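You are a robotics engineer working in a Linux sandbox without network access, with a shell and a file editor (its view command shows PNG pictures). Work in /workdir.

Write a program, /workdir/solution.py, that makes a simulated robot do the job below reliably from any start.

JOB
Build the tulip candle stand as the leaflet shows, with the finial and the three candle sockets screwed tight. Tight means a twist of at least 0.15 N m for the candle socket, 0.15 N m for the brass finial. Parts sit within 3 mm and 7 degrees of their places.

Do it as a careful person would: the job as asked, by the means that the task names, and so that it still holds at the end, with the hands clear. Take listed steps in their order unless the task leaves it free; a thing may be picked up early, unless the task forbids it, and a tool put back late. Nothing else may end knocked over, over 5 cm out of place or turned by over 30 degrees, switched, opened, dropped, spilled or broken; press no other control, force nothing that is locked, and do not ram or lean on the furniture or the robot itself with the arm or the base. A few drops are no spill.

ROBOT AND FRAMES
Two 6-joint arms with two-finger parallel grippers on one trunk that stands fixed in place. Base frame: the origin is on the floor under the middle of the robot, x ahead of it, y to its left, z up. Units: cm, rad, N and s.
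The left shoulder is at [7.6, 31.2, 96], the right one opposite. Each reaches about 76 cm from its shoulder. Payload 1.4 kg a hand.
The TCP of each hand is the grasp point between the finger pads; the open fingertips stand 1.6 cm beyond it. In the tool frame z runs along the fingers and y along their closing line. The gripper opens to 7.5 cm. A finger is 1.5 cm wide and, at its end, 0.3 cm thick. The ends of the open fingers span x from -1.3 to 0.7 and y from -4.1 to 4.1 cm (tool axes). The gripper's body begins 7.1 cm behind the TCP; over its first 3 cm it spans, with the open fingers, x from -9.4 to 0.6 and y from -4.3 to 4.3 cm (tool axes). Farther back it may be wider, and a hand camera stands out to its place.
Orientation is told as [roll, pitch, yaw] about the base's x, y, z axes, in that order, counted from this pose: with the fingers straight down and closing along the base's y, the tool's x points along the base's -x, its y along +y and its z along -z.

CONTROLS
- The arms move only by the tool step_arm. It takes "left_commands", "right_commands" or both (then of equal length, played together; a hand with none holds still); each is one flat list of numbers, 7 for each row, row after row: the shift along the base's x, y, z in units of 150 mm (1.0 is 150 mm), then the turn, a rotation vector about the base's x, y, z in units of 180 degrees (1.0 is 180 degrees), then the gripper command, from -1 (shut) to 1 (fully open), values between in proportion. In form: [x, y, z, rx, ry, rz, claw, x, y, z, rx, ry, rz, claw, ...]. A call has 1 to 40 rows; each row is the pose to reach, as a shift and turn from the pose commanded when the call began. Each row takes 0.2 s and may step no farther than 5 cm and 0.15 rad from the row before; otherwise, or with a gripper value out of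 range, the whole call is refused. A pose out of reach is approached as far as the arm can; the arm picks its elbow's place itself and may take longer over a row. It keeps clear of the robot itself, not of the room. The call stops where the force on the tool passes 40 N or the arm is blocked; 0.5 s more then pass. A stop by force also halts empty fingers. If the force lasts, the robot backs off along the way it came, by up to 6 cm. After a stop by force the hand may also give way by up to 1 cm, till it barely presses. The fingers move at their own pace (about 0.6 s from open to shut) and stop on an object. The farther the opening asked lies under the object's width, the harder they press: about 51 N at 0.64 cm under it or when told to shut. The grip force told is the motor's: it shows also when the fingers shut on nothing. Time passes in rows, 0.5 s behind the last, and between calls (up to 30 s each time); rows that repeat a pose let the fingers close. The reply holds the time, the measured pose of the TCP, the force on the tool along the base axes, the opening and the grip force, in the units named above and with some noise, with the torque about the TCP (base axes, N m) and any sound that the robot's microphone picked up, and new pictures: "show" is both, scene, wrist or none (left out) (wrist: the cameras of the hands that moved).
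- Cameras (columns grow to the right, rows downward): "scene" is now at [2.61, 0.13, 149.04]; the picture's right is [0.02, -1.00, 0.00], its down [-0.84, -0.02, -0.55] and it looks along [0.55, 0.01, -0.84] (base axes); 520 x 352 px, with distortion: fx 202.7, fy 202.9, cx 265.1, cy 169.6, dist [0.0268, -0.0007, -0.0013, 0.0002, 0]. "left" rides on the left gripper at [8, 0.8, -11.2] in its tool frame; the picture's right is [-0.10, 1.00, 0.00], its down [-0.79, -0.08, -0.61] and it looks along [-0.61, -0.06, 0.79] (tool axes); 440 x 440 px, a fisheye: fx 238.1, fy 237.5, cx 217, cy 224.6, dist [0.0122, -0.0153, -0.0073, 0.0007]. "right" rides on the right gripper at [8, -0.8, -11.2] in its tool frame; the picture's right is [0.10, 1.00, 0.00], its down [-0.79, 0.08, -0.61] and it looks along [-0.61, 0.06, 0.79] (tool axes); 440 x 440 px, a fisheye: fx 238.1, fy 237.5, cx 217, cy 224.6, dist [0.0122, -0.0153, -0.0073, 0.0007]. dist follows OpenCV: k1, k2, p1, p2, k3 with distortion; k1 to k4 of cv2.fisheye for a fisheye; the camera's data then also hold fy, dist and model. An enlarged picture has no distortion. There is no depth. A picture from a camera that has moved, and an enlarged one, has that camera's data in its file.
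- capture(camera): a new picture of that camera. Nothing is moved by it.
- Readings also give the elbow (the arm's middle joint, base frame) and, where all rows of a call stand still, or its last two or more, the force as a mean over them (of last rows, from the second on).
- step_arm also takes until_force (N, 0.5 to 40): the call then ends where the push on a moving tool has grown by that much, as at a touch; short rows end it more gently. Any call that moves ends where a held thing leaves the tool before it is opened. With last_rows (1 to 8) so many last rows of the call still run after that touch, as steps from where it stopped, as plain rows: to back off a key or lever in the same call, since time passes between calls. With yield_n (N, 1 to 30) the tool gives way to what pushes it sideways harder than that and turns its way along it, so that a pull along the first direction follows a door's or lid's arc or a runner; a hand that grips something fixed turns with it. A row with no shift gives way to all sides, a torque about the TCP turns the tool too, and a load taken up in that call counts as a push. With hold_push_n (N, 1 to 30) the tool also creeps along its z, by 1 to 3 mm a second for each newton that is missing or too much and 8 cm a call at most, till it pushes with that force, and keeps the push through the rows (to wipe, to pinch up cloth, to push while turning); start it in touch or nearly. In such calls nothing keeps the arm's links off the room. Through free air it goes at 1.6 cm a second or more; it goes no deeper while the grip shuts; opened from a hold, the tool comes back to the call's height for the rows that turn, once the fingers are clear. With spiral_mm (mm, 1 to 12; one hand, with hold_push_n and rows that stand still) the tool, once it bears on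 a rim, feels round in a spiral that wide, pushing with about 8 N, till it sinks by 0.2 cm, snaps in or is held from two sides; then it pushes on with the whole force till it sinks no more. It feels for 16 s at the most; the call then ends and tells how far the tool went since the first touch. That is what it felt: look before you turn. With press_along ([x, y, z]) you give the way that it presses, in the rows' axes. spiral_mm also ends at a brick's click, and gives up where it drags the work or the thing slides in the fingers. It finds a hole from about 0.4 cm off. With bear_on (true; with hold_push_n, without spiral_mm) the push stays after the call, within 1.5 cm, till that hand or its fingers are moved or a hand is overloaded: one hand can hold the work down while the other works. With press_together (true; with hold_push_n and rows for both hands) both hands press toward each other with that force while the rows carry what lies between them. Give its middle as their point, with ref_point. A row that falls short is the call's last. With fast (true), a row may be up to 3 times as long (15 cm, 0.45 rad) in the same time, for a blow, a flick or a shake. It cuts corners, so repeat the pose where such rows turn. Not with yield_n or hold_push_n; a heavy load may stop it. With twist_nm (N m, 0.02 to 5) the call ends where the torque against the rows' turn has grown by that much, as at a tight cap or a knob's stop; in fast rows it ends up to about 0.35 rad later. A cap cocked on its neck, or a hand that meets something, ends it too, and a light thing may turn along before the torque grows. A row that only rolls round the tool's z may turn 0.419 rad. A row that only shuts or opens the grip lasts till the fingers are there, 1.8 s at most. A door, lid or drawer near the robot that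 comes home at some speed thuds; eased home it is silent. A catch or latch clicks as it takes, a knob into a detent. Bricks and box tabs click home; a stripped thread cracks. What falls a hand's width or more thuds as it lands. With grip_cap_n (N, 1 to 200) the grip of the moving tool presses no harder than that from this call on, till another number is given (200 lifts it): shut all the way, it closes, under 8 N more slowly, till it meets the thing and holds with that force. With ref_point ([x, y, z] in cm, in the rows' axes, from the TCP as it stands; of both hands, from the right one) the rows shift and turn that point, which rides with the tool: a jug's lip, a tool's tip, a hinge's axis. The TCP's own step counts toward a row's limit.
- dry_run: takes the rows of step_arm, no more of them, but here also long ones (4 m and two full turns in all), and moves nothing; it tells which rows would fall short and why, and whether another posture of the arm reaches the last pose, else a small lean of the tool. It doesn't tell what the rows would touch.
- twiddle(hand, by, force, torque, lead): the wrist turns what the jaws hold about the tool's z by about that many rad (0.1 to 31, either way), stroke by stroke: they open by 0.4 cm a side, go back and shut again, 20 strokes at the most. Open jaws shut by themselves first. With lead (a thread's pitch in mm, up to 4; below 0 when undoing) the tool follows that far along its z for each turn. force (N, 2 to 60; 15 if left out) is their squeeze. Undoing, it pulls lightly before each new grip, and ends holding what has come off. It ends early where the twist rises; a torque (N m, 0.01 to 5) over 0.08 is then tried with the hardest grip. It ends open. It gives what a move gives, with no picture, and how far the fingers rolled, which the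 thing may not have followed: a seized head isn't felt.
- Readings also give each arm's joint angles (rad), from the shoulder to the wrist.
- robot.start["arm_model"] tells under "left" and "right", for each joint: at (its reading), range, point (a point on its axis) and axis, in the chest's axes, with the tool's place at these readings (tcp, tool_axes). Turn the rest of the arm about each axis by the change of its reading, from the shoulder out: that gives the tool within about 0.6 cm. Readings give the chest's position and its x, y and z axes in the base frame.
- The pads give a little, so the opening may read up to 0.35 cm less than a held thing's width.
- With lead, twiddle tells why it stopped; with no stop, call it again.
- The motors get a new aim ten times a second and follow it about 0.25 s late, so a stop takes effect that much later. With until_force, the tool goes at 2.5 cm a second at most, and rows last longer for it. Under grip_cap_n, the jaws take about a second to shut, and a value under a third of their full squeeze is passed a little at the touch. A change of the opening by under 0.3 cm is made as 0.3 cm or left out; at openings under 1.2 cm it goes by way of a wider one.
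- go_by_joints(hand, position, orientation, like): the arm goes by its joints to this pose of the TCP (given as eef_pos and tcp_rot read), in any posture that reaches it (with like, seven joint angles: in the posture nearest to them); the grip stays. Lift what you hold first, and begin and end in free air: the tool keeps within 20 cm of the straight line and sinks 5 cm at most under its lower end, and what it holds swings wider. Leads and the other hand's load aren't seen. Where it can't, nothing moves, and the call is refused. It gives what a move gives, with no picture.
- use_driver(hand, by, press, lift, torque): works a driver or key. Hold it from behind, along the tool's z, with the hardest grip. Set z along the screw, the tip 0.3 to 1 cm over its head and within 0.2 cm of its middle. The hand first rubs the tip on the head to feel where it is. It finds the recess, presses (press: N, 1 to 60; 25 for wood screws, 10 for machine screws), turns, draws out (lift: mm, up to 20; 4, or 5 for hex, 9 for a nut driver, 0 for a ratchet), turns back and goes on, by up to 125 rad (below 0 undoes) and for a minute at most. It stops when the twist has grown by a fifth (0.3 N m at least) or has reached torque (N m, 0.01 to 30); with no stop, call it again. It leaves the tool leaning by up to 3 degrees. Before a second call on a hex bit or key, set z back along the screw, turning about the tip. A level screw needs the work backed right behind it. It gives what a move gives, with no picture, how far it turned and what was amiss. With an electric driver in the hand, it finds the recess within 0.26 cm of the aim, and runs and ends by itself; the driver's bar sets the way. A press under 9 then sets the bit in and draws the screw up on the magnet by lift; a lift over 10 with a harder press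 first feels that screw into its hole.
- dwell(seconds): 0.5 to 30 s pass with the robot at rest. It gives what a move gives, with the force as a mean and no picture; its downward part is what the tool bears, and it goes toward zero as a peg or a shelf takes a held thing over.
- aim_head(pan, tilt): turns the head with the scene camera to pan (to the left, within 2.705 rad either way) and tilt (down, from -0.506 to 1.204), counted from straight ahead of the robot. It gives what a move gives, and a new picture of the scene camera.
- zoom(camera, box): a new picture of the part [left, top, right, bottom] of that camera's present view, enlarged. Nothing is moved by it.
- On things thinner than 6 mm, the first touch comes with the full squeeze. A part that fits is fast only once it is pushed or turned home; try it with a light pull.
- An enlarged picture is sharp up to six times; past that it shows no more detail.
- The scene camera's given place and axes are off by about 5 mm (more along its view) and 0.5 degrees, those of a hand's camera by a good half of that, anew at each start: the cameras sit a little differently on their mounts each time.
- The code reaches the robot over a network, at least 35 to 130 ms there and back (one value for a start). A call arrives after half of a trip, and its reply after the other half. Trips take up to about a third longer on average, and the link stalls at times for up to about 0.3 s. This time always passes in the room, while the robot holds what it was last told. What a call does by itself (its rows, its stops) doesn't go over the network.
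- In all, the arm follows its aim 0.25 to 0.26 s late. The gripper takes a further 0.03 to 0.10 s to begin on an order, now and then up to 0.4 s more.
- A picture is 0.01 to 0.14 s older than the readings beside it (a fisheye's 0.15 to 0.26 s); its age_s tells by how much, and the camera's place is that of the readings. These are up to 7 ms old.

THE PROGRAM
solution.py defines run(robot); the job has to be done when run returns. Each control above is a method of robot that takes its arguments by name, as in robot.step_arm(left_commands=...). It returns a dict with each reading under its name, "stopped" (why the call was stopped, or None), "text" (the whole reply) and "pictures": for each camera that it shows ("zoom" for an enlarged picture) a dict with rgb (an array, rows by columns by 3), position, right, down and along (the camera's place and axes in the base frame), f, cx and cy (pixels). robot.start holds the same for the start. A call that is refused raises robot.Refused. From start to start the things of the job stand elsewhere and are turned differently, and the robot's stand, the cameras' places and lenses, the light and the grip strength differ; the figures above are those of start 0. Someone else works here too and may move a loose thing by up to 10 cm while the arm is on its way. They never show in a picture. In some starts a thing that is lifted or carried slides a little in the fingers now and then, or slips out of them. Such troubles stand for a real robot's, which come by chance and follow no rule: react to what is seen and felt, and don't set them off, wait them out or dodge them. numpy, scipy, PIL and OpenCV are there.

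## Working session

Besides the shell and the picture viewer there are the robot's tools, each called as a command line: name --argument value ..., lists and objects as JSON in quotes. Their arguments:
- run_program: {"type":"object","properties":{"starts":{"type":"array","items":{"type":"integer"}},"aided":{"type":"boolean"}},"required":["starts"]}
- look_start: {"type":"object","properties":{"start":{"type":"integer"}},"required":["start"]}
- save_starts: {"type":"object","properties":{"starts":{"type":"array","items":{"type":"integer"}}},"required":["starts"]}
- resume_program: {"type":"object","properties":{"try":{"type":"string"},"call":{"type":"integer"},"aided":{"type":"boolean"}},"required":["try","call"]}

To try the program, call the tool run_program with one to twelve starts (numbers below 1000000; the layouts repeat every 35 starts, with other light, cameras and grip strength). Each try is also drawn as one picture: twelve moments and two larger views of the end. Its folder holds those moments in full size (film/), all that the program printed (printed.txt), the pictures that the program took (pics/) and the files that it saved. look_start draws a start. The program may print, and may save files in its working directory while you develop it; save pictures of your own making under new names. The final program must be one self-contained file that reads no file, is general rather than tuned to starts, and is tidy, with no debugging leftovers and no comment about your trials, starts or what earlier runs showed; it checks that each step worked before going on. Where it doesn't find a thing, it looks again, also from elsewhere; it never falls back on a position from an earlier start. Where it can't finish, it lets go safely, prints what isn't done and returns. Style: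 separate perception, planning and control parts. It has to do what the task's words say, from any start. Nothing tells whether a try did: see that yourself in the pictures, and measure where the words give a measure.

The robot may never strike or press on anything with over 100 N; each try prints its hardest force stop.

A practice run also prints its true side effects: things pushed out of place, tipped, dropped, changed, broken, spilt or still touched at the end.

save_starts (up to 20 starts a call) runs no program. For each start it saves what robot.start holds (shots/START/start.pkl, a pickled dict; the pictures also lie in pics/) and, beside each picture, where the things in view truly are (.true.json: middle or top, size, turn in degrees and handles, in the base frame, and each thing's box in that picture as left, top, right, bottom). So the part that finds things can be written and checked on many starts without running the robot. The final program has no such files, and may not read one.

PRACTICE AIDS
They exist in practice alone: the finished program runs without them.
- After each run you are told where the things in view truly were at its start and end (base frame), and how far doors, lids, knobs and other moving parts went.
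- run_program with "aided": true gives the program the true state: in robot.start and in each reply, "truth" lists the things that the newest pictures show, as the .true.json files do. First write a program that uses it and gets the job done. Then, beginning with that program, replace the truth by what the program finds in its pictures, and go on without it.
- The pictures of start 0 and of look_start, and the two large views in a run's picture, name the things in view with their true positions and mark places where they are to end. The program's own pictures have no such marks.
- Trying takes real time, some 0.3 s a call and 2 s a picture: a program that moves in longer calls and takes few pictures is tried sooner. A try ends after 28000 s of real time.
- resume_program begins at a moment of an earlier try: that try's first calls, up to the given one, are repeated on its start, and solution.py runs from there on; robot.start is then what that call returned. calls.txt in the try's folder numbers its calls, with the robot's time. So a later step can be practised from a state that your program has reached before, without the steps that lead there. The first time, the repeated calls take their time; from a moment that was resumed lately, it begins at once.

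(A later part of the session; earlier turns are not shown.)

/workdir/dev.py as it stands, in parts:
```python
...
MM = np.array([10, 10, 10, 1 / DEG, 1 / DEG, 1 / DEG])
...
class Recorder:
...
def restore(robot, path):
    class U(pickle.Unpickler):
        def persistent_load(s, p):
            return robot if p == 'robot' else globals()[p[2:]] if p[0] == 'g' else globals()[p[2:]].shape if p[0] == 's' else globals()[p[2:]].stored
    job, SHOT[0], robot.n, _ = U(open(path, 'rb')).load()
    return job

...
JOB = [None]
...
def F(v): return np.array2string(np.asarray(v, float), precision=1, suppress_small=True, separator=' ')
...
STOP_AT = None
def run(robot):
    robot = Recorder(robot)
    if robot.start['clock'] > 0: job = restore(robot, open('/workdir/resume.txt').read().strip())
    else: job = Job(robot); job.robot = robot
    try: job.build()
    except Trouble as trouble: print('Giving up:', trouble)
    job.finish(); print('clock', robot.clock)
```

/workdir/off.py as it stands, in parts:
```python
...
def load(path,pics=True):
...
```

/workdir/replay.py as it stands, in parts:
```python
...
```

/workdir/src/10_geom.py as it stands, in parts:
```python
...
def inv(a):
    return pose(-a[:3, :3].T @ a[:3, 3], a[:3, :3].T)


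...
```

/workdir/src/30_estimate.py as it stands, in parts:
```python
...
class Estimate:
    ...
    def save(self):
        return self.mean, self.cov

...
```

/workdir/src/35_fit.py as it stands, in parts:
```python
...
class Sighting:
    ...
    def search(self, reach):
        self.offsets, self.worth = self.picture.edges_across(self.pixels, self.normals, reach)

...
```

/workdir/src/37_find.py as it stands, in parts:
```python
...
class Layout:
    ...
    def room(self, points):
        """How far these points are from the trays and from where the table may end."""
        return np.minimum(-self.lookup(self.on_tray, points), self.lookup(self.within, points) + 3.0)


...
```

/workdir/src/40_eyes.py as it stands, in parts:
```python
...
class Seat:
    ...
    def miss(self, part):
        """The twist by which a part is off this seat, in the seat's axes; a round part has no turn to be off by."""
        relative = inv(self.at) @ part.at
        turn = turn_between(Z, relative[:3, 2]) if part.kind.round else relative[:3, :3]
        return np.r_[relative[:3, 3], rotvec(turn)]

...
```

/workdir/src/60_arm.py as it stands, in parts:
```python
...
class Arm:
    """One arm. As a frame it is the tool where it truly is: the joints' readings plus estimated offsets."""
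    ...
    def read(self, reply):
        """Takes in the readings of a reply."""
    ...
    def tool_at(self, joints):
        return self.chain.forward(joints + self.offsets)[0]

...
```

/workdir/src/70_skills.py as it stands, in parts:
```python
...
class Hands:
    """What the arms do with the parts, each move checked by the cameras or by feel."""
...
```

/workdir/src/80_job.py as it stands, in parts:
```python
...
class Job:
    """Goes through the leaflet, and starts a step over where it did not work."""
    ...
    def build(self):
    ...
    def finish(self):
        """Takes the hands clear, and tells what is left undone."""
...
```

```bash
cd /workdir; cat src/60_arm.py; cat lg.sh mk.sh replay.py
```

```text
# =====================================================================================
# Control: the arms
# =====================================================================================

class Link:
    """Passes calls on to the robot, and the readings in each reply on to both arms."""

    def __init__(self, robot):
        self.robot, self.arms = robot, []

    def call(self, name, **arguments):
        try:
            reply = getattr(self.robot, name)(**arguments)
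        except self.robot.Refused as refusal:
            raise Trouble('the robot refused %s: %s' % (name, refusal)) from None
        for arm in self.arms:
            arm.read(reply)
        return reply


class Chain:
    """The six joints of an arm."""

    USED = [0, 1, 3, 4, 5, 6]
    STRAIGHTEST_ELBOW = 0.45

    def __init__(self, model, chest):
        self.rest = np.array(model['at'], float)[self.USED]
        self.limits = np.array(model['range'], float)[self.USED]
        self.limits[2, 0] = self.STRAIGHTEST_ELBOW
        self.points = apply(chest, np.array(model['point'])[self.USED])
        self.axes = unit(np.array(model['axis'])[self.USED] @ chest[:3, :3].T)
        self.tool = chest @ pose(model['tcp'], square_up(np.array(model['tool_axes'], float).T))
        self.base = self.points[0]

    def forward(self, joints):
        """The tool's pose, its slope by the joints, and a point on each joint's axis."""
        turn, shift = np.eye(3), np.zeros(3)
        axes, points = np.zeros((2, 6, 3))
        for i, angle in enumerate(joints - self.rest):
            axes[i], points[i] = turn @ self.axes[i], turn @ self.points[i] + shift
            turn = turn @ rot(self.axes[i] * angle)
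            shift = points[i] - turn @ self.points[i]
        tool = pose(shift, turn) @ self.tool
        return tool, np.vstack([np.cross(axes, tool[:3, 3] - points).T, axes.T]), points

    def inverse(self, goal, joints=None):
        """Joint angles that put the tool at the goal, or None."""
        if joints is None:
            bearing = azimuth_of(goal[:3, 3] - self.base)
            turn = wrap(azimuth_of(goal[:3, 1]) - math.pi / 2 - bearing)
            mirror = -np.sign(self.axes[0, 2])
            joints = np.array([-mirror * bearing, 0.4, 1.6, 0.6, math.pi / 2, 0.8 * mirror * turn])
        for _ in range(25):
            tool, slope, _ = self.forward(joints)
            error = difference(goal, tool)
            if np.abs(error[:3]).max() < 2e-3 and np.abs(error[3:]).max() < 1e-4:
                return wrap(joints)
            step = np.linalg.lstsq(slope, error, rcond=1e-6)[0]
            joints = joints + step * min(1.0, 0.5 / np.abs(step).max())
            joints[2] = max(joints[2], 0.33)
        return None

    def room(self, joints):
        """How far the joint nearest to a limit is from it."""
        if joints is None:
            return -1.0
        return float(min(np.min(joints - self.limits[:, 0]), np.min(self.limits[:, 1] - joints)))


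class Play:
    """Learns by how much each joint stays behind its aim: a bias, and friction against the way it goes."""

    GROWTH_WITH_REACH = np.array([0, 0.00026, 0, 0, 0, 0])

    def __init__(self, chain):
        self.chain = chain
        self.value = np.c_[[0, -0.002, -0.001, 0, 0, 0], [0.0045, 0.004, 0.0085, 0.008, 0.0075, 0.007]]
        self.cov = np.tile(np.diag([0.004, 0.0025]) ** 2, (6, 1, 1))

    def lag(self, way, joints):
        reach = np.linalg.norm((self.chain.forward(joints)[0][:3, 3] - self.chain.base)[:2])
        return self.value[:, 0] + way * (self.value[:, 1] + self.GROWTH_WITH_REACH * reach)

    def drift(self, amount):
        self.cov[:, 0, 0] += amount ** 2
        self.cov[:, 1, 1] += (0.3 * amount) ** 2

    def learn(self, way, surprise, moved):
        for i in np.flatnonzero(moved):
            row = np.array([1, way[i]])
            gain = self.cov[i] @ row / (row @ self.cov[i] @ row + 0.002 ** 2)
            self.value[i] += gain * np.clip(surprise[i], -0.02, 0.02)
            self.cov[i] -= np.outer(gain, row @ self.cov[i])


class Arm:
    """One arm. As a frame it is the tool where it truly is: the joints' readings plus estimated offsets."""

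    OFFSETS = np.array([0.016, 0.016, 0.016, 0.032, 0.032, 0.032])
    BACKLASH = np.array([0.0022, 0.0008, 0.0003, 0.0003, 0.0006, 0.0008])
    STIFFNESS = np.array([80.0, 80.0, 80.0, 10.0, 10.0, 10.0])

    def __init__(self, link, side, estimate):
        self.link, self.side, self.estimate = link, side, estimate
        link.arms.append(self)
        self.sign = 1 if side == 'left' else -1
        start = link.robot.start
        self.chain = Chain(start['arm_model'][side], pose(start['chest position'], square_up(np.array(start['chest axes']).T)))
        self.block = estimate.add(self.OFFSETS)
        self.play = Play(self.chain)
        self.way, self.lash = np.zeros(6), np.zeros(6)
        self.joints, self.cached, self.shapes = None, (None, None), {}
        self.read(start)
        self.aim = self.joints
        self.opening, self.squeeze = FULL_OPENING, None
        self.held, self.lead = None, np.zeros(6)
        self.lens = start['pictures'][side]
        self.camera = Frame(self, inv(self.reading) @ camera_pose(self.lens), spread(0.28, 0.35))

    def read(self, reply):
        """Takes in the readings of a reply."""
        side = self.side
        if side + '_eef_pos' in reply:
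            axes = Rotation.from_euler('xyz', reply[side + '_tcp_rot']).as_matrix() @ FINGERS_DOWN
            self.update(pose(reply[side + '_eef_pos'], axes), np.array(reply[side + '_joint angles'], float)[Chain.USED])
            self.force = np.array(reply.get(side + '_mean force', reply[side + '_force']), float)
            self.torque = np.array(reply[side + '_wrist_torque'], float)
            self.width = reply[side + '_grip_width']

    def update(self, reading, coarse):
        """Takes in the tool's pose as read, which tells the joints more finely than their own readings do."""
        joints = self.chain.inverse(reading, coarse)
        joints = coarse if joints is None else joints
        if self.joints is not None:
            travel = np.maximum(np.abs(joints - self.joints) - 0.001, 0)
            self.lash = np.clip(self.lash + np.sign(joints - self.joints) * travel / 0.002, -1, 1)
            backlash = 0.0004 * np.minimum(travel / 0.01, 1) + 0.00015
            wander = (0.0015 * np.sqrt(travel) + 0.004 * min(np.linalg.norm(travel), 2.0)) * (1, 1, 1, 1.5, 1.5, 1.5)
            self.estimate.loosen(self.block, np.hypot(backlash, wander))
        self.reading, self.joints, self.cached = reading, joints, (None, None)

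    def loosen(self, share):
        """Gives up a share of what was learnt about the offsets."""
        self.estimate.loosen(self.block, share * self.OFFSETS)

    @property
    def offsets(self):
        return self.estimate.mean[self.block]

    def posture(self):
        if self.cached[0] is not self.estimate.mean:
            self.cached = self.estimate.mean, self.chain.forward(self.joints + self.offsets - self.BACKLASH * self.lash)
        return self.cached[1]

    @property
    def at(self):
        return self.posture()[0]

    def slope(self):
        rows = np.zeros((6, len(self.estimate.mean)))
        rows[:, self.block] = self.posture()[1]
        return rows

    @property
    def shape(self):
        width = round(self.width, 2)
        if width not in self.shapes:
            self.shapes = {width: gripper_shape(width)}
        return self.shapes[width]

    def solve(self, goal, near=None):
        """The joint readings at which the tool truly is at the goal, or None."""
        joints = self.chain.inverse(goal, None if near is None else near + self.offsets)
        return None if joints is None else joints - self.offsets

    def tool_at(self, joints):
        return self.chain.forward(joints + self.offsets)[0]

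    def give(self, joints, force, torque=(0, 0, 0)):
        """By how much the aims must lead the joints for the tool to exert a force and a torque."""
        return self.chain.forward(joints)[1].T @ np.r_[np.asarray(force) / 100, torque] / self.STIFFNESS

    def track(self, path):
        """The joint readings along a path of tool poses."""
        joints, track = self.joints, []
        for goal in path:
            joints = self.solve(goal, joints)
            if self.chain.room(joints) < 0.025:
                raise Trouble('the %s arm does not reach' % self.side)
            track.append(joints)
        return track

    def aims_for(self, track, push):
        """Aims that make the joints follow a track in spite of friction and backlash while the tool exerts a push."""
        reached, way, aims = self.joints - self.BACKLASH * self.lash, self.way.copy(), []
        aim = self.aim - self.lead
        for count, joints in enumerate(track, 1):
            moves = np.abs(joints - reached) > np.where(np.sign(joints - reached) == way, 0.0003, 0.0008)
            way = np.where(moves, np.sign(joints - reached), way)
            reached = np.where(moves, joints, reached)
            aim = np.where(moves, joints + self.BACKLASH * way + self.play.lag(way, joints), aim)
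            lead = self.lead + (self.give(joints, push) - self.lead) * min(1.0, count / min(len(track), 4))
            aims.append(aim + lead)
        return aims, way, lead

    def send(self, aims, openings=None, **options):
        """Plays joint aims as rows of step_arm; tells why it was stopped, if it was."""
        openings = [self.opening] * len(aims) if openings is None else openings
        rows, last = [], self.aim
        for aim, opening in zip(aims, openings):
            step = difference(self.chain.forward(aim)[0], self.chain.forward(last)[0])
            parts = math.ceil(max(np.linalg.norm(step[:3]) / 4.6, np.linalg.norm(step[3:]) / 0.14, 0.5))
            rows += [(last + (aim - last) * (k + 1) / parts, opening) for k in range(parts)]
            last = aim
        for first in range(0, len(rows), 40):
            origin, commands = self.chain.forward(self.aim)[0], []
            for aim, opening in rows[first:first + 40]:
                step = difference(self.chain.forward(aim)[0], origin)
                commands += [*(step[:3] / 15), *(step[3:] / math.pi), 2 * opening / FULL_OPENING - 1]
            reply = self.link.call('step_arm', **{self.side + '_commands': [float(c) for c in commands]}, **options)
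            self.aim, self.opening = aim, opening
            if reply['stopped']:
                self.aim, self.lead = self.joints, np.zeros(6)
                return reply['stopped']
        return None

    def play_aims(self, aims, openings=None, **options):
        stopped = self.send(aims + aims[-1:], openings and openings + openings[-1:], **options)
        if stopped:
            raise Stop(stopped)

    def follow(self, track, push=None, openings=None, **options):
        """Moves along a track of joint readings: in touch, with a push in newtons, or else in free air."""
        before = self.joints
        aims, self.way, self.lead = self.aims_for(track, self.bearing_force if push is None else push)
        self.play_aims(aims, openings, **options)
        self.play.drift(0.0005 + 0.004 * min(1.0, np.abs(self.joints - before).max()))
        if push is None:
            surprise = self.aim - self.joints - self.lead - self.play.lag(self.way, self.joints)
            if np.abs(surprise).max() > 0.05:
                self.aim = self.aim - surprise
            else:
                self.play.learn(self.way, surprise, (self.joints - before) * self.way > 0.004)

    @property
    def bearing_force(self):
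        return Z * (self.held.kind.weight if self.held else 0.0)

    def move(self, goal, stride=1.5, push=None, **options):
        self.follow(self.track(line(self.at, goal, stride)), push, **options)

    def settle(self, goal, point, weights, tolerance, tries=6):
        """Creeps to a nearby goal with the joints that promise the least weighted error at a point of the tool."""
        for attempt in range(tries + 1):
            carry = weights[:, None] * lever(self.at[:3, :3] @ point)
            error, slope = carry @ difference(goal, self.at), carry @ self.posture()[1]
            if np.linalg.norm(error) < tolerance or attempt == tries:
                return np.linalg.norm(error) < tolerance
            lag, bias = self.aim - self.joints - self.lead, self.play.lag(0, self.joints)
            friction, options = self.play.lag(1, self.joints) - bias, []
            for count in (1, 2, 3, 4):
                for used in map(list, combinations(range(6), count)):
                    step = np.zeros(6)
                    step[used] = np.linalg.solve(slope[:, used].T @ slope[:, used] + 4 * np.eye(count), slope[:, used].T @ error)
                    slack = np.maximum(0.75 * friction - np.sign(step) * (lag - bias), 0)
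                    scatter = np.abs(np.sign(step)) * (0.001 + 0.08 * slack)
                    cost = np.sum((slope @ step - error) ** 2) + np.sum((slope * scatter) ** 2)
                    options.append((cost, step, slack))
            _, step, slack = min(options, key=lambda option: option[0])
            self.way = np.where(step != 0, np.sign(step), self.way)
            self.play_aims([self.aim + step + np.sign(step) * slack])

    def bear(self, push):
        """Exerts a push where the hand is."""
        self.follow([self.joints] * 3, push)

    def slacken(self, goal):
        """Eases off all pushes, toward a pose in which the tool is borne by what it holds."""
        joints = self.track([goal])[0]
        end, self.way, self.lead = joints + self.play.lag(0, joints), np.zeros(6), np.zeros(6)
        self.play_aims([self.aim + (end - self.aim) * share for share in eased(6)])

    def grip(self, opening, squeeze=None):
        """Opens or shuts the fingers where the hand is."""
        options = {} if squeeze in (None, self.squeeze) else {'grip_cap_n': squeeze}
        self.squeeze = squeeze or self.squeeze
        opening = min(opening, FULL_OPENING)
        self.play_aims([self.aim], [opening], **options)

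    def grips(self, kind):
        """Whether the fingers are shut on something as wide as a kind of part."""
        return self.opening == 0 and abs(self.width + 0.08 - 2 * kind.grip_radius) < 0.35

    def park_at(self, goal):
        """Goes to a pose in free air by the robot's own joint motion, which also tells the aim exactly."""
        joints = self.chain.inverse(goal)
        angles = Rotation.from_matrix(goal[:3, :3] @ FINGERS_DOWN).as_euler('xyz')
        self.link.call('go_by_joints', hand=self.side, position=[float(v) for v in goal[:3, 3]],
                       orientation=[float(v) for v in angles], like=[float(v) for v in np.insert(joints, 2, 0)])
        self.aim, self.way, self.lead = joints, np.sign(joints - self.joints), np.zeros(6)
#!/bin/bash
# lg.sh RUN STEP [lines] [width]: log of one step, shortened
f=runs/$1/log.txt; [ -f $f ] || f=runs/$1/printed.txt
awk -v s="$2" '/^STEP/{on=($2==s)} on' $f | grep -v "^== check" | sed -E 's/(left|right) [0-9.]+\/[0-9]+(,[0-9.]+\/[0-9]+)? d[0-9.]+; //; s/ sd \[.*//; s/^ +//; s/line_up>//; s/pick>//' | cut -c1-${4:-95} | head -${3:-40}
#!/bin/bash
cd /workdir; cat src/*.py "$@" > solution.py; python -m py_compile solution.py && python lint.py
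"replay.py run checkpoint [pictures]: runs the present code from a checkpoint against recorded replies (perception test)"
import sys,os,off,time
RUN,ck=sys.argv[1:3]; most=int(sys.argv[3]) if len(sys.argv)>3 else 8
off.boot(tuple(['dev.py']+sys.argv[4:]))
R=off.load('/workdir/runs/%s/rec.pkl'%RUN,False)
first=int(open('/workdir/runs/%s/printed.txt'%RUN).readline().split()[-1]) if R[0][2]['clock']>0 else 0
os.makedirs('/workdir/v/rp',exist_ok=True); os.chdir('/workdir/v/rp'); os.system('rm -f f*.jpg')
class Done(BaseException): pass
class Tape:
    Refused=type('Refused',(Exception,),{})
    def __init__(s): s.start=R[0][2]; s.pics=0
    def __getattr__(s,name):
        def call(**kw):
            k=s.i+1
            if name=='step_arm' and R[k][0]!='step_arm': return dict(s.lastmove,stopped=None)
            while R[k][0]!=name or R[k][1].get('camera')!=kw.get('camera'):
                for a in job.arms: a.read(R[k][2])
                k+=1
            s.i=k; r=R[k][2]
            if name=='step_arm': s.lastmove=r
            if r.get('pictures'):
                s.pics+=1
                if s.pics>most: raise Done()
                r=dict(r,pictures={c:dict(p,rgb=cv2.imdecode(np.frombuffer(p['rgb'],np.uint8),1)) for c,p in r['pictures'].items()})
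            return r
        return call
tape=Tape(); robot=Recorder(tape); job=restore(robot,'/workdir/runs/%s/ck_%s.pkl'%(RUN,ck)); tape.i=robot.n-first
t0=time.time()
try: job.build()
except Done: print('done',time.time()-t0)
```

```bash
cd /workdir; python - <<'E'
s=open('dev.py').read()
old=s[s.index("def run(robot):"):]
new='''def run(robot):
    robot = Recorder(robot); real = sys.stdout; sys.stdout = open('log.txt', 'w', buffering=1)
    try:
        if robot.start['clock'] > 0: job = restore(robot, open('/workdir/resume.txt').read().strip())
        else: job = Job(robot); job.robot = robot
        JOB[0] = job; print('first call', robot.n)
        try: job.build()
        except Trouble as trouble: print('Giving up:', trouble)
        job.finish(); print('clock', robot.clock)
    except BaseException: traceback.print_exc(file=sys.stdout)
    sys.stdout.close(); sys.stdout = real; step = ''; shown = 0
    lines = open('log.txt').read().splitlines()
    for line in lines:
        if line.startswith('STEP'): step = line.split()[1]
        if line.startswith(('Trouble', 'Giving')) and shown < 12: print(step, line[:100]); shown += 1
    print('\\n'.join(l[:150] for l in (lines[-6:] if any('Traceback' in l for l in lines) else lines[-2:])))
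'''
open('dev.py','w').write(s.replace(old,new))
s=open('replay.py').read()
s=s.replace("first=int(open('/workdir/runs/%s/printed.txt'%RUN).readline().split()[-1]) if R[0][2]['clock']>0 else 0","first=int(open('/workdir/runs/%s/log.txt'%RUN).readline().split()[-1]) if R[0][2]['clock']>0 else 0")
open('replay.py','w').write(s)
E
./lg.sh 017_start5 branch3 45 120
```

```text
STEP branch3 clock 267 [37.  -0.2 84.6]
choose_fetch left at [53.1 43.6 74.7] tilt 30 az 70
#39 approach: branch 0.62/246 d6.8; candle 0.64/135 d7.0
#40 approach: branch 0.70/169 d0.7; candle 0.81/70 d0.5
clasp w 1.68 sq 200
#41 pick: branch 0.55/222 d1.8; candle 0.87/19 d0.3
#42 pick retry: branch 0.55/222 d1.8; candle 0.87/19 d0.3
#43 line_up: branch 0.53/225,0.57/241 d1.1; foot 0.61/473,0.58/420 d8.3; branch 0.53/61,0.56/85 d6.8; branch 0.62/195,0.
inspect miss [ 1.4 -2.7 54.3 -0.5 -1.   0.9]
#44 line_up retry: branch 0.53/225,0.57/241 d1.1; foot 0.61/473,0.58/420 d8.3; branch 0.53/61,0.56/85 d6.8; branch 0.62/
#45 poise: branch 0.48/225,0.58/180 d0.5; foot 0.65/307,0.58/368 d0.9; branch 0.59/131,0.61/59 d0.9; branch 0.63/89,0.41
inspect miss [-1.9 -2.  25.1  0.   0.1 -0.2]
#46 poise retry: branch 0.48/225,0.58/180 d0.5; foot 0.65/307,0.58/368 d0.9; branch 0.59/131,0.61/59 d0.9; branch 0.63/8
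align [ 0.4 -0.2 23.1 -0.2  0.3  0.1]
align [-1.  -0.8 19.2 -0.2  0.9  0.3]
#47 lower: branch 0.42/215,0.59/172 d6.5; foot 0.64/277,0.56/378 d1.2; branch 0.63/156,0.60/60 d1.0; branch 0.64/91,0.41
inspect miss [-5.5 -5.  20.7  2.5  7.1  2.3]
#48 lower retry: branch 0.42/215,0.59/172 d6.5; foot 0.64/277,0.56/378 d1.2; branch 0.63/156,0.60/60 d1.0; branch 0.64/9
#49 lower>poise: branch 0.43/214,0.61/180 d0.3; foot 0.65/331,0.60/373 d1.9; branch 0.64/158,0.60/58 d1.8; branch 0.62/9
inspect miss [-0.3 -3.7 24.2  0.3  0.3  0.4]
#50 lower>poise retry: branch 0.43/214,0.61/180 d0.3; foot 0.65/331,0.60/373 d1.9; branch 0.64/158,0.60/58 d1.8; branch 
align [-0.6  0.  24.8 -0.1 -0.6 -0.3]
align [-1.1 -0.5 18.2 -0.1 -0.4  0. ]
#51 lower: branch 0.36/160,0.33/166 d5.3; foot 0.63/349,0.56/369 d0.6; branch 0.67/144,0.59/59 d0.5; branch 0.61/86,0.41
inspect miss [-3.7 -0.5 18.3  1.4  3.4 -1.3]
#52 lower retry: branch 0.47/191,0.61/162 d7.8; foot 0.66/336,0.56/372 d0.5; branch 0.67/144,0.58/59 d0.4; branch 0.61/8
#53 lower>poise: branch 0.46/189,0.58/182 d0.3; foot 0.65/325,0.59/369 d0.8; branch 0.71/106,0.60/61 d0.7; branch 0.66/8
inspect miss [-3.9 -1.6 25.3  0.2  1.   0.1]
#54 lower>poise retry: branch 0.46/189,0.58/182 d0.3; foot 0.65/325,0.59/369 d0.8; branch 0.71/106,0.60/61 d0.7; branch 
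align [-0.2  0.1 23.2  0.4 -0.2 -0.3]
align [-0.9 -0.  18.6  0.3  0.1  0.1]
#55 lower: branch 0.22/142,0.21/144 d2.1; foot 0.59/294,0.56/385 d0.7; branch 0.67/95,0.60/61 d0.6; branch 0.60/83,0.39/
inspect miss [-1.8  0.9  9.6 -0.2  0.2 -2.2]
#56 lower retry: branch 0.46/145,0.60/160 d10.5; foot 0.61/299,0.57/383 d0.7; branch 0.67/95,0.60/61 d0.6; branch 0.60/8
#57 lower>poise: branch 0.44/159,0.60/187 d0.3; foot 0.63/277,0.59/366 d1.0; branch 0.77/60,0.60/62 d0.8; branch 0.67/90
inspect miss [-7.  -2.4 29.2 -0.   1.4 -0.6]
#58 lower>poise retry: branch 0.44/159,0.60/187 d0.3; foot 0.63/277,0.59/366 d1.0; branch 0.77/60,0.60/62 d0.8; branch 0
align [ 7.7  4.4 18.5  0.9 -1.7  0.2]
align [ 2.2  0.5 13.7 -0.  -0.9  0.2]
align [ 3.5  1.8 11.2  0.  -1.2  0.1]
#59 lower: branch 0.28/94,0.23/144 d3.9; foot 0.61/266,0.59/390 d1.3; branch 0.96/9,0.54/54 d1.1; branch 0.66/83,0.35/11
inspect miss [ 3.7  1.5  0.8 -2.2 -3.3 -3.3]
#60 lower retry: branch 0.52/64,0.62/153 d9.8; foot 0.61/273,0.59/391 d1.4; branch 0.96/9,0.54/54 d1.1; branch 0.65/83,0
#61 lower>poise: branch 0.39/105,0.60/184 d0.7; foot 0.59/263,0.57/375 d1.5; branch 0.78/35,0.60/59 d1.2; branch 0.64/85
inspect miss [-3.  -0.9 22.7  1.   0.5  0.7]
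```

```bash
cd /workdir; for s in 1 3 4 5 6 9 10 11 12 13 14 15; do for b in branch1 branch2 branch3; do echo "s$s $b: $(./lg.sh 017_start$s $b 200 200 | grep -E 'choose_fetch|^align|^inspect' | awk '/choose_fetch/{printf "%s t%s az%s | ", $2,$(NF-2),$NF} /^inspect/{n++} END{print n " looks"}') $(grep "^STEP $b" runs/017_start$s/printed.txt | head -1| sed 's/.*\[/[/')"; done; done
```

```text
s1 branch1: left t30 az-50 | 4 looks [31.4 -6.3 84.3]
s1 branch2: left t30 az-90 | 4 looks [33.7 -4.4 84.3]
s1 branch3: left t30 az59 | 14 looks [30.7 -3.3 84.4]
s3 branch1: left t35 az-59 | 4 looks [42.1 -1.7 84.2]
s3 branch2: left t30 az10 | 4 looks [38.8 -2.3 84.5]
s3 branch3: left t30 az70 | 8 looks [39.5  0.5 84.7]
s4 branch1: left t45 az-59 | 4 looks [41.6 -4.7 84.3]
s4 branch2: left t30 az0 | 4 looks [38.7 -5.2 84.4]
s4 branch3: left t30 az70 | 4 looks [40.  -2.4 84.4]
s5 branch1: left t30 az-59 | left t30 az-59 | 4 looks [39.5 -2.4 84.2]
s5 branch2: left t30 az10 | 4 looks [36.  -3.1 84.5]
s5 branch3: left t30 az70 | 19 looks [37.  -0.2 84.6]
s6 branch1: left t35 az-59 | 4 looks [44.7  5.9 84.4]
s6 branch2: left t30 az10 | 4 looks [41.6  5.1 84.3]
s6 branch3: left t30 az59 | 4 looks [42.3  8.1 84.4]
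s9 branch1: left t40 az-70 | 4 looks [41.  -4.2 84.3]
s9 branch2: left t30 az0 | 14 looks [37.8 -5.  84.2]
s9 branch3: left t30 az59 | 4 looks [38.6 -1.8 84.3]
s10 branch1: left t40 az-59 | 4 looks [44.5 -1.7 84.3]
s10 branch2: left t30 az10 | 6 looks [41.2 -2.2 84.4]
s10 branch3: left t30 az80 | 9 looks [42.3  0.7 84.6]
s11 branch1: left t30 az-59 | 4 looks [34.6 -5.2 84.2]
s11 branch2: left t30 az0 | 4 looks [31.2 -4.4 84.2]
s11 branch3: left t30 az70 | 14 looks [33.1 -1.9 84.3]
s12 branch1: left t35 az-70 | 4 looks [40.7 -2.6 84.3]
s12 branch2: left t30 az0 | 4 looks [37.4 -3.  84.3]
s12 branch3: left t30 az70 | 4 looks [38.4 -0.1 84.3]
s13 branch1: left t30 az-59 | 4 looks [43.8  6.2 84.3]
s13 branch2: left t30 az10 | 14 looks [40.8  5.3 84.4]
s13 branch3: left t30 az70 | 4 looks [41.4  8.4 84.5]
s14 branch1: left t35 az-70 | 4 looks [40.8 -4.9 84.2]
s14 branch2: left t30 az0 | 6 looks [37.8 -5.4 84.3]
s14 branch3: left t30 az70 | 14 looks [39.2 -2.6 84.5]
s15 branch1: left t30 az-70 | 4 looks [42.1 -0.4 84. ]
s15 branch2: left t30 az10 | 4 looks [39.1 -0.5 84.2]
s15 branch3: left t30 az80 | 14 looks [40.4  2.2 84.4]
```

```bash
cd /workdir; for b in branch1 branch2 branch3; do for s in 1 3 4 5 6 9 10 11 12 13 14 15; do  echo "s$s $b: $(./lg.sh 017_start$s $b 200 200 | grep -E '^align|^inspect' | sed -n '3,7p' | sed -E 's/inspect miss/I/; s/align/a/; s/ +/ /g; s/\[ /[/' | awk '{printf "%s %s %s %s %s| ", $1,$2,$3,$4,($1=="I"? $6 : "")} ' | cut -c1-170)"; done; done
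```

```text
s1 branch1: a [-0.1 0.2 23.1 | a [0.7 0.5 18.8 | a [0.8 0.8 8.7 | I [-0.2 0.2 0.3 0.4| I [-0.1 0.3 -0.1 -0.2| 
s3 branch1: a [0. 0.4 22.1 | a [-0. 0.3 15.3 | a [-0.4 0. 9.3 | I [0.3 0. 0.1 0.6| I [-0.6 -0.3 0.1 0.6| 
s4 branch1: a [-0.1 -0.7 23.4 | a [0.6 -0.2 12.4 | a [0.5 -0.3 7.4 | I [0.8 0.4 0.4 0.4| I [0.7 0.6 -0.4 -0.4| 
s5 branch1: a [0. -0. 20.9 | a [0. 0.2 16.1 | a [0.3 0.4 6.4 | I [0.8 0.1 -0.6 -0.| I [-0. -0.3 -0.3 0.4| 
s6 branch1: a [0.1 0.8 23.6 | a [0.4 0.1 18.2 | a [0.1 0.1 11. | I [-0.3 -0.6 1.7 1.7| I [-0.3 -0.4 -0. 0.1| 
s9 branch1: a [-0.3 -0.3 22.6 | a [-0.5 -0.3 13.1 | a [-0.3 -0.3 7.2 | I [0.5 -0.1 0.1 -0.1| I [-0.3 0. -0.1 0.2| 
s10 branch1: a [0.2 0.1 22.4 | a [-0.2 -0.4 13.2 | a [-0.2 -0.4 8.2 | I [0.4 -0.3 -0.1 0.1| I [0.5 0.3 -0.4 -0.5| 
s11 branch1: a [-0.2 0.5 21.3 | a [0.4 -0.4 17.9 | a [0. -0.6 9.4 | I [0. -0.2 -0.1 0.1| I [0. -0.1 -0.1 -0.1| 
s12 branch1: a [1.2 -0.7 23.2 | a [0.1 -0.1 12.4 | a [0.2 0. 7.7 | I [0.4 0.3 -0.5 -0.2| I [-0.6 -0.3 0.1 0.6| 
s13 branch1: a [-1.1 0.3 24.2 | a [-0.7 -0. 18.3 | a [-0.6 0.1 12.4 | I [-0.5 -0.2 0.1 0.3| I [-0. -0.5 -0. -1.| 
s14 branch1: a [-0.1 0.3 21.1 | a [-0.2 -0.3 18.8 | a [-0. -0. 12.5 | I [0.2 -0.3 0.2 0.4| I [0.4 -0.5 -0.2 0.1| 
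s15 branch1: a [-0.1 0.2 23.3 | a [-0. 0.6 13.3 | a [0.1 0.1 7.3 | I [-0.2 -0.3 0.2 0.6| I [-0.1 -0.2 -0.1 0.4| 
s1 branch2: a [-0.2 -0.4 23.6 | a [-0.7 0.4 16.6 | a [-0.5 0.6 7.6 | I [-0.1 -0.5 0.1 -0.1| I [0.2 -0.2 0.1 -0.4| 
s3 branch2: a [0. -0.3 21.3 | a [0.2 -0.2 15.2 | a [0.4 -0.6 10.4 | I [-0.1 -0.9 -0. -0.7| I [-0.2 -0.4 -0. 0.1| 
s4 branch2: a [0.1 0.6 22.4 | a [-0.3 0.1 16. | a [-0.3 0.5 11.3 | I [0.1 0.5 0.3 1.| I [0. 0.1 -0.2 0.1| 
s5 branch2: a [-0. -0.3 21.9 | a [0.1 0.1 18.5 | a [-0.3 -0.4 8.7 | I [-0.2 0.1 0.4 0.6| I [-0.3 -0.2 0. 0.| 
s6 branch2: a [0.2 -0.4 24. | a [0.4 1. 17.8 | a [0.3 1.2 9.5 | I [-0.3 -0.2 0.8 0.7| I [-0.3 -0.1 0. -0.1| 
s9 branch2: a [-0.2 0.2 23. | a [-0.4 -0.1 19. | I [-1. -0.3 18.2 0.5| I [-1.8 0.4 23.9 0.4| a [0.4 0.2 23.8 | 
s10 branch2: a [-0. -0. 21.6 | a [0.8 1.7 19.1 | I [0.1 0.8 6.7 2.6| I [-1.7 2.1 24.9 0.9| a [0.5 0.6 22.9 | 
s11 branch2: a [-0. 0. 22.7 | a [0.1 -0.6 16.7 | a [0.3 -0.4 9.9 | I [-0.1 0.3 0.3 -0.1| I [-0.3 -0.1 0. 0.| 
s12 branch2: a [0.6 0.1 21.5 | a [0.8 1. 15.3 | a [0.4 1.2 8.4 | I [-0.1 0.8 -0.1 -0.1| I [-0.2 -0.1 0. 0.| 
s13 branch2: a [0.1 0.1 21.9 | a [0.4 1.6 18.2 | I [-0.1 1.5 17.8 0.5| I [-0.8 0.8 24.4 0.2| a [-0.1 -0.3 22.6 | 
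s14 branch2: a [0.6 0.2 21.8 | a [0.1 0.6 16.1 | a [0.3 0.1 9.7 | I [0.1 0.8 5.6 0.| I [-0.1 1.6 26.4 0.2| 
s15 branch2: a [-0.1 -0.1 23.3 | a [-0.4 -0.2 16.4 | a [-0.2 0.3 10.2 | I [-0.4 -0.4 0.1 0.| I [-0.4 -0.5 0.1 0.1| 
s1 branch3: a [-0.3 -0.1 23. | a [-0.7 0.3 19.1 | I [0.6 0.3 12.8 2.8| I [2. -1.3 24.1 -0.3| a [0.4 0.3 22.6 | 
s3 branch3: a [0.1 -0. 21.1 | a [-0.9 -1.4 19.7 | I [-1.4 -2.2 13.8 3.5| I [1.2 -1.2 21. -0.3| a [0.2 -0.2 21.8 | 
s4 branch3: a [0.1 -0.5 22.6 | a [-0.1 -0.6 14.6 | a [-0.6 -0.7 7.1 | I [-0.2 -0.5 0.3 0.2| I [0. -0.4 -0.1 -0.2| 
s5 branch3: a [0.4 -0.2 23.1 | a [-1. -0.8 19.2 | I [-5.5 -5. 20.7 7.1| I [-0.3 -3.7 24.2 0.3| a [-0.6 0. 24.8 | 
s6 branch3: a [-0.4 0.2 23.5 | a [-0.1 0.5 14.9 | a [0. 0.5 9.2 | I [-0.1 -0. 0. 0.| I [0.3 -0.5 -0. -0.| 
s9 branch3: a [0.3 0.4 22.4 | a [-0.2 2.2 16.6 | a [-0.1 1.7 9.7 | I [-0.2 -0.6 0.6 0.5| I [-0.2 -0.5 -0. -0.1| 
s10 branch3: a [0.1 -0.1 23.9 | a [-0.2 -0.8 18.8 | I [-2.3 -7.3 16.1 4.1| I [-0.5 -1.8 23.4 -0.| a [0.1 -0.2 23.7 | 
s11 branch3: a [-0.4 0.1 23.1 | a [-0.1 0.5 17.5 | I [-0.8 0.3 11.6 5.3| I [-2.5 0. 25.7 1.1| a [-0.2 -0.4 22.8 | 
s12 branch3: a [-0.5 -0.1 22.5 | a [-0.9 0.7 15.6 | a [-0.8 0.1 7.4 | I [-0.4 -1.3 0.8 0.8| I [-0. -0.5 -0. 0.| 
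s13 branch3: a [0.1 0. 22. | a [-0.1 -0.1 17.1 | a [-0.1 -0.4 9.8 | I [-0.3 -0.4 0.3 0.3| I [-0. -0.5 0. -0.1| 
s14 branch3: a [-0. 0.4 21.9 | a [0.6 1.6 18.1 | I [-0.5 -2.8 10.1 2.8| I [0.1 -2.1 24.4 -0.1| a [-0.4 0.1 23.2 | 
s15 branch3: a [0.1 0.8 23.3 | a [0.2 -1.2 16.9 | I [0.5 0.1 11. 3.9| I [0.2 2.8 25. 0.2| a [-0.1 -0.4 23.1 | 
```

```bash
cd /workdir; ./lg.sh 017_start13 branch2 30 100 | grep -n "#" | head -12; python - <<'E'
from PIL import Image
import glob
E
cat off.py
```

```text
3:#24 approach: branch 0.60/247 d2.1; branch 0.71/260 d1.1; candle 0.81/95 d1.1
4:#25 approach: branch 0.55/172 d1.1; branch 0.67/261 d0.5; candle 0.76/31 d0.8
6:#26 pick: branch 0.58/287 d0.7; branch 0.58/182 d1.2
7:#27 pick retry: branch 0.58/287 d0.7; branch 0.58/182 d1.2
8:#28 line_up: branch 0.54/278,0.45/276 d0.9; foot 0.64/504,0.53/437 d1.6; branch 0.46/167,0.39/73 d1.
10:#29 line_up retry: branch 0.54/278,0.45/276 d0.9; foot 0.64/504,0.53/437 d1.6; branch 0.46/167,0.39/
11:#30 poise: branch 0.52/178,0.48/204 d0.7; foot 0.65/410,0.53/405 d0.4; branch 0.62/141,0.40/54 d0.5
13:#31 poise retry: branch 0.52/178,0.48/204 d0.7; foot 0.65/410,0.53/405 d0.4; branch 0.62/141,0.40/54
16:#32 lower: branch 0.57/157,0.49/181 d1.2; foot 0.64/426,0.52/395 d1.2; branch 0.61/160,0.46/54 d1.1
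18:#33 lower retry: branch 0.57/157,0.49/181 d1.2; foot 0.64/426,0.52/395 d1.2; branch 0.61/160,0.46/54
19:#34 lower>poise: branch 0.51/178,0.48/204 d0.5; foot 0.64/408,0.51/411 d1.5; branch 0.62/152,0.46/54
21:#35 lower>poise retry: branch 0.51/178,0.48/204 d0.5; foot 0.64/408,0.51/411 d1.5; branch 0.62/152,0
"offline harness: execs a run's solution (or the present sources) so that checkpoints can be loaded"
import glob,pickle,sys,numpy as np
def boot(extra=('dev.py',)):
    src=''.join(open(f).read() for f in sorted(glob.glob('/workdir/src/*.py')))+''.join(open('/workdir/'+f).read() for f in extra)
    import __main__
    exec(compile(src,'src','exec'),__main__.__dict__)
def load(path,pics=True):
    f=open(path,'rb'); R=[]
    try:
        while 1: R.append(pickle.load(f))
    except (EOFError,pickle.UnpicklingError): pass
    import cv2
    for _,_,r in R:
        for p in (r.get('pictures') or {}).values():
            if isinstance(p['rgb'],bytes) and pics: p['rgb']=cv2.imdecode(np.frombuffer(p['rgb'],np.uint8),1)
    return R
```

```bash
cd /workdir; python - <<'E'
import off,cv2,numpy as np
from PIL import Image
R=off.load('runs/017_start13/rec.pkl',False)
z=[(i,r[1].get('camera')) for i,r in enumerate(R) if r[2].get('pictures') and i>0]
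# find pictures of step branch2
import re
t=open('runs/017_start13/printed.txt').read()
a=int(re.search(r'checkpoint branch2 at call (\d+)',t).group(1)); b=int(re.search(r'checkpoint branch3 at call (\d+)',t).group(1))
z=[x for x in z if a<x[0]<b]; print(z)
ims=[]
for i,c in z[5:9]:
    p=R[i][2]['pictures']['zoom']; im=cv2.imdecode(np.frombuffer(p['rgb'],np.uint8),1)[::-1,::-1]; ims.append(cv2.resize(im,None,fx=1.4,fy=1.4,interpolation=cv2.INTER_CUBIC))
Image.fromarray(np.vstack([np.hstack(ims[:2]),np.hstack(ims[2:])])).save('v/a.png')
E
```

```text
[(82, 'left'), (84, 'left'), (87, 'left'), (90, 'left'), (91, 'right'), (94, 'left'), (95, 'right'), (102, 'left'), (103, 'right'), (106, 'left'), (107, 'right'), (117, 'left'), (118, 'right'), (121, 'left'), (122, 'right'), (129, 'left'), (130, 'right'), (133, 'left'), (134, 'right'), (142, 'left'), (143, 'right'), (146, 'left'), (147, 'right'), (156, 'scene'), (157, 'scene'), (158, 'scene'), (161, 'left'), (162, 'right'), (165, 'left'), (166, 'right'), (173, 'left'), (174, 'right'), (178, 'left')]
```

View /workdir/v/a.png

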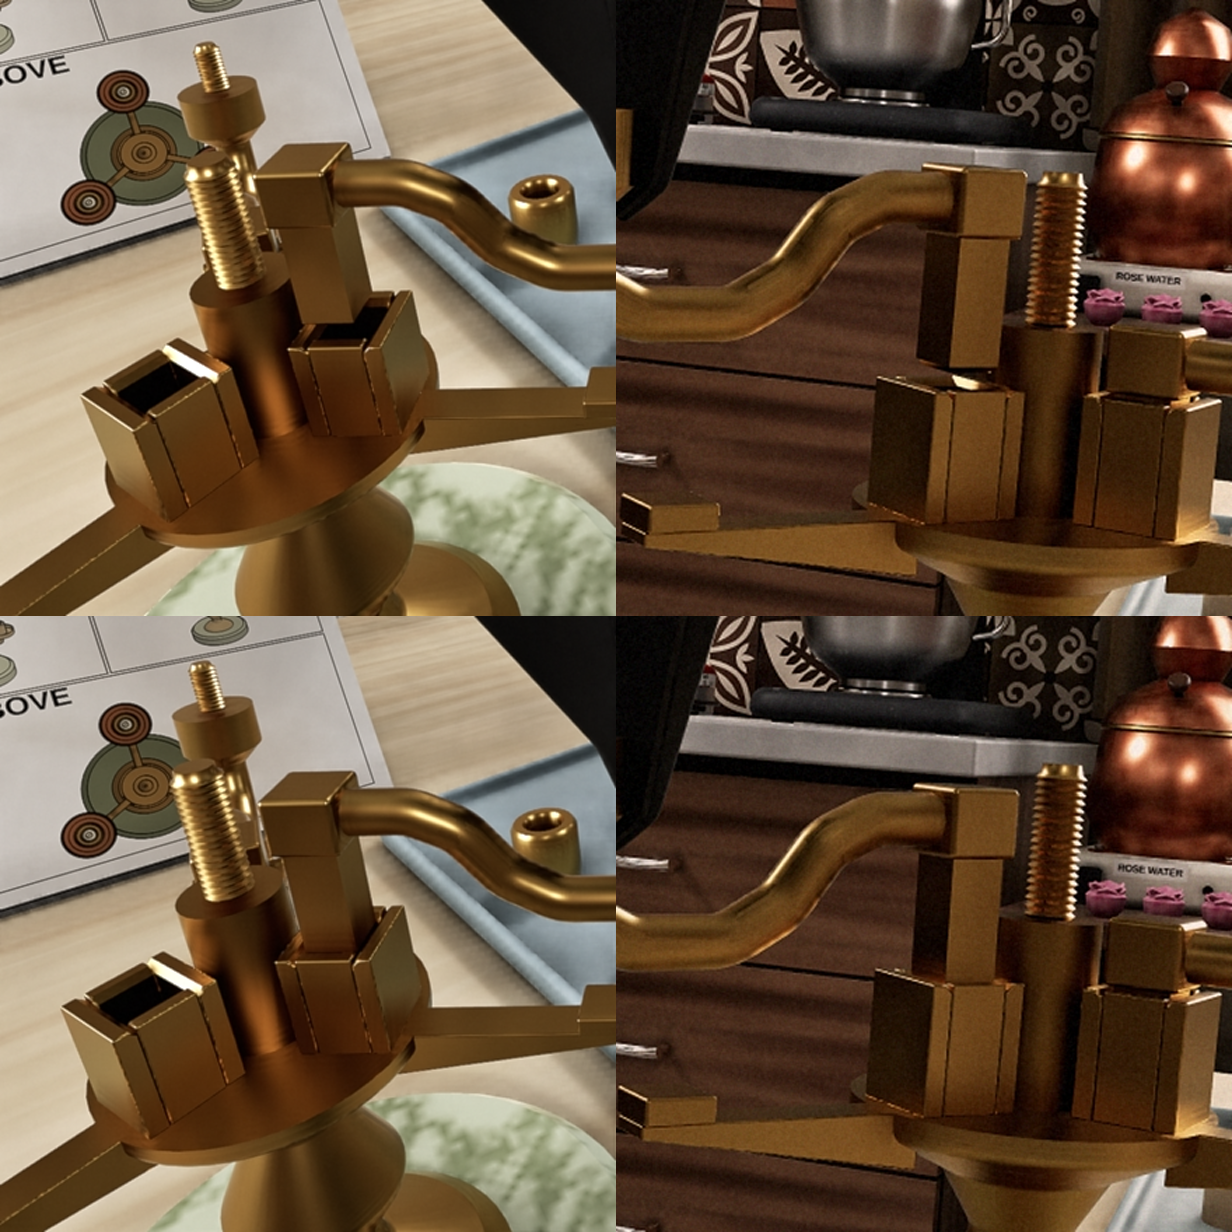

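```bash
cd /workdir; cat > x6.py <<'E'
_send = Arm.send; CUR=[None]
def send(arm, aims, *a, **k):
    out=_send(arm, aims, *a, **k)
    if arm.held and CUR[0]:
        seat=CUR[0]; who='>'.join(f.name for f in traceback.extract_stack() if f.name in ('poise','lower','align','bear','move'))
        lag=(arm.aim-arm.joints)*1000; cmd=arm.tool_at(arm.aim)@arm.held.local
        print('      ',who,'miss',F(seat.miss(arm.held)*MM),'cmd',F((inv(seat.at)@cmd)[:3,3]*10),'lag',np.round(lag).astype(int),'f',F(arm.force), 'room %.2f'%arm.chain.room(arm.joints))
    return out
Arm.send=send
_lu=Hands.line_up
def lu(s,arm,seat,az): CUR[0]=seat; return _lu(s,arm,seat,az)
Hands.line_up=lu
E
python replay.py 017_start13 branch2 9 x6.py | cut -c1-170 | grep -v "retry" | tail -22; python replay.py 017_start14 branch3 9 x6.py | cut -c1-170 | grep -v "retry" | tail -16
```

```text
    clasp w 1.69 sq 200
  #26 pick: left 0.63/144 d0.0; branch 0.58/287 d0.7; branch 0.58/182 d1.2
        miss [ 2.1  0.3 60.3  0.3 -0.3  0.1] cmd [ 1.8  2.2 57.3] lag [ 1 12 -1 -8  8 -2] f [ 0.  -0.6  0.6] room 0.90
  #28 line_up: left 0.73/57,0.26/47 d0.0; branch 0.54/278,0.45/276 d0.9; foot 0.64/504,0.53/437 d1.6; branch 0.46/167,0.39/73 d1.4
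    inspect miss [ 1.5 -0.3 60.8  1.   0.1 -0.4] sd [0.2 0.3 0.2]
       move miss [ 0.6  0.5 31.1 -0.1  0.  -0.2] cmd [-1.2  1.9 26.6] lag [ -5   6   8 -19  -6   2] f [-0.7 -1.2  0.5] room 0.98
       poise>move miss [-0.7 -0.3 23.3 -0.1  0.1 -0. ] cmd [-4.5  1.2 21. ] lag [ -4   5   5 -15   7   1] f [ 0.2 -0.2 -1.6] room 1.01
  #30 line_up>poise: left 0.68/21,0.06/22 d0.0; branch 0.52/178,0.48/204 d0.7; foot 0.65/410,0.53/405 d0.4; branch 0.62/141,0.40/54 d0.5
    inspect miss [-1.3 -0.1 22.3  0.6  0.3 -0.6] sd [0.1 0.2 0.1]
       poise>align miss [ 0.1  0.1 21.9  0.5  0.  -0.6] cmd [-0.9  2.  19.2] lag [ -3   4   5 -16  -3   3] f [-0.4 -0.6 -0.2] room 1.01
    align [ 0.1  0.1 21.9  0.5  0.  -0.6]
       lower>move miss [ 0.4  2.  18.5  1.1 -0.  -0.6] cmd [-0.9  1.5 12.2] lag [ -4  12   5 -10  -4   2] f [-0.8 -0.6  2.3] room 1.04
       lower>align miss [ 0.4  1.8 18.2  1.  -0.1 -0.6] cmd [-1.4 -3.5 10.9] lag [-2 11  6  6 -2  3] f [ 0.3 -1.4  3.3] room 1.04
       lower>align miss [ 0.4  1.6 18.2  1.  -0.1 -0.5] cmd [-3.3 -5.5 11. ] lag [-3 11  6 12  6  5] f [ 0.  -1.2  3.5] room 1.04
    align [ 0.4  1.6 18.2  1.  -0.1 -0.5]
       lower>move miss [ 0.5  2.5 17.3  1.4 -0.1 -0.3] cmd [-2.6  2.7  5.8] lag [ -4  18  22 -39   4   3] f [-1.5 -0.7  6.9] room 1.05
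       lower>bear miss [ 0.1  1.9 16.2  1.4  0.1 -0.4] cmd [ -6.5 -13.7  -1.3] lag [-9 21 27 11  4  2] f [-3.  -0.6  5.6] room 1.06
  #32 lower: left 0.72/22,0.19/22 d0.0; branch 0.57/157,0.49/181 d1.2; foot 0.64/426,0.52/395 d1.2; branch 0.61/160,0.46/54 d1.1
    inspect miss [-0.1  1.5 17.8  1.4  0.5 -0.8] sd [0.1 0.2 0.1]
       lower>move miss [-0.4  1.4 29.6  1.7  0.2 -0.5] cmd [-4.3  7.6 44.1] lag [ -4 -19 -20   6   9  -1] f [ 0.7  0.2 -2.2] room 1.02
       lower>poise>move miss [-0.   1.3 25.8 -0.2  0.  -0.5] cmd [-1.2  4.2 26.8] lag [-4  1 -6 -6 -2  7] f [-2.1  0.5 -1.4] room 0.98
done 11.500813484191895
    inspect miss [-0.2 -1.6 24.4  0.2 -0.4  0. ] sd [0.1 0.1 0.1]
       poise>align miss [ 1.2  0.5 23.2  0.4 -0.1 -0.2] cmd [-0.5  0.7 21.6] lag [ -2   6   5 -10 -16  -4] f [-0.1  0.6  0. ] room 0.57
       poise>align miss [ 1.   0.8 22.9  0.4 -0.1 -0.2] cmd [-1.7  0.2 21.6] lag [ -3   8   4 -13 -19  -5] f [ 0.4 -0.8  0. ] room 0.57
       poise>align miss [-0.   0.4 21.9  0.3  0.1 -0.2] cmd [-2.5 -0.6 22. ] lag [ -3   6   0  -9 -18   0] f [ 2.9 -1.7  0.6] room 0.58
    align [-0.   0.4 21.9  0.3  0.1 -0.2]
       lower>move miss [ 0.4  1.8 18.2  0.7  0.2 -0.2] cmd [-1.7  0.4 14.3] lag [ -2  11   5 -18 -12   1] f [-0.4 -0.1  0.9] room 0.59
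       lower>align miss [ 0.4  1.7 18.1  0.5  0.2 -0.2] cmd [-0.3 -2.9 13.2] lag [ -4  12   4 -22   0   0] f [-0.7  0.5  1.8] room 0.60
       lower>align miss [ 0.6  1.6 18.1  0.6  0.1 -0.3] cmd [-0.7 -4.7 13.3] lag [ -3   9   7 -31   4   4] f [-1.4  0.9  1.7] room 0.59
    align [ 0.6  1.6 18.1  0.6  0.1 -0.3]
       lower>move miss [ 1.3  2.  14.3  0.7  0.1 -0.1] cmd [ 2.1 -1.   5.1] lag [ -2  15  12 -26   4   0] f [-0.1  0.5  2.6] room 0.61
       lower>bear miss [ 2.3  1.2  6.7  0.7 -0.1  0.1] cmd [ 8.9  0.7 -1.9] lag [-6 14  2  7 11 -3] f [ 0.1 -0.5  1. ] room 0.63
  #47 lower: left 0.51/100,0.30/6 d0.0; branch 0.55/137,0.58/146 d4.6; foot 0.61/308,0.60/388 d0.5; branch 0.56/131,0.64/58 d0.4; branch 0.56/81,0.50/114 d0.5
    inspect miss [-0.5 -2.8 10.1  2.   2.8  3.1] sd [0.2 0.1 0.1]
       lower>move miss [ 0.8  1.7 30.1  2.   2.9 -1. ] cmd [-0.2 -4.1 42.6] lag [ -3 -20 -12   2   3   2] f [ 0.  -1.2 -2.1] room 0.55
       lower>poise>move miss [ 1.2  0.6 25.   0.1  0.1 -0.3] cmd [-3.4 -1.6 33.5] lag [  6 -20   3 -16   5   9] f [ 1.8  0.1 -0.6] room 0.56
done 13.800349473953247
```

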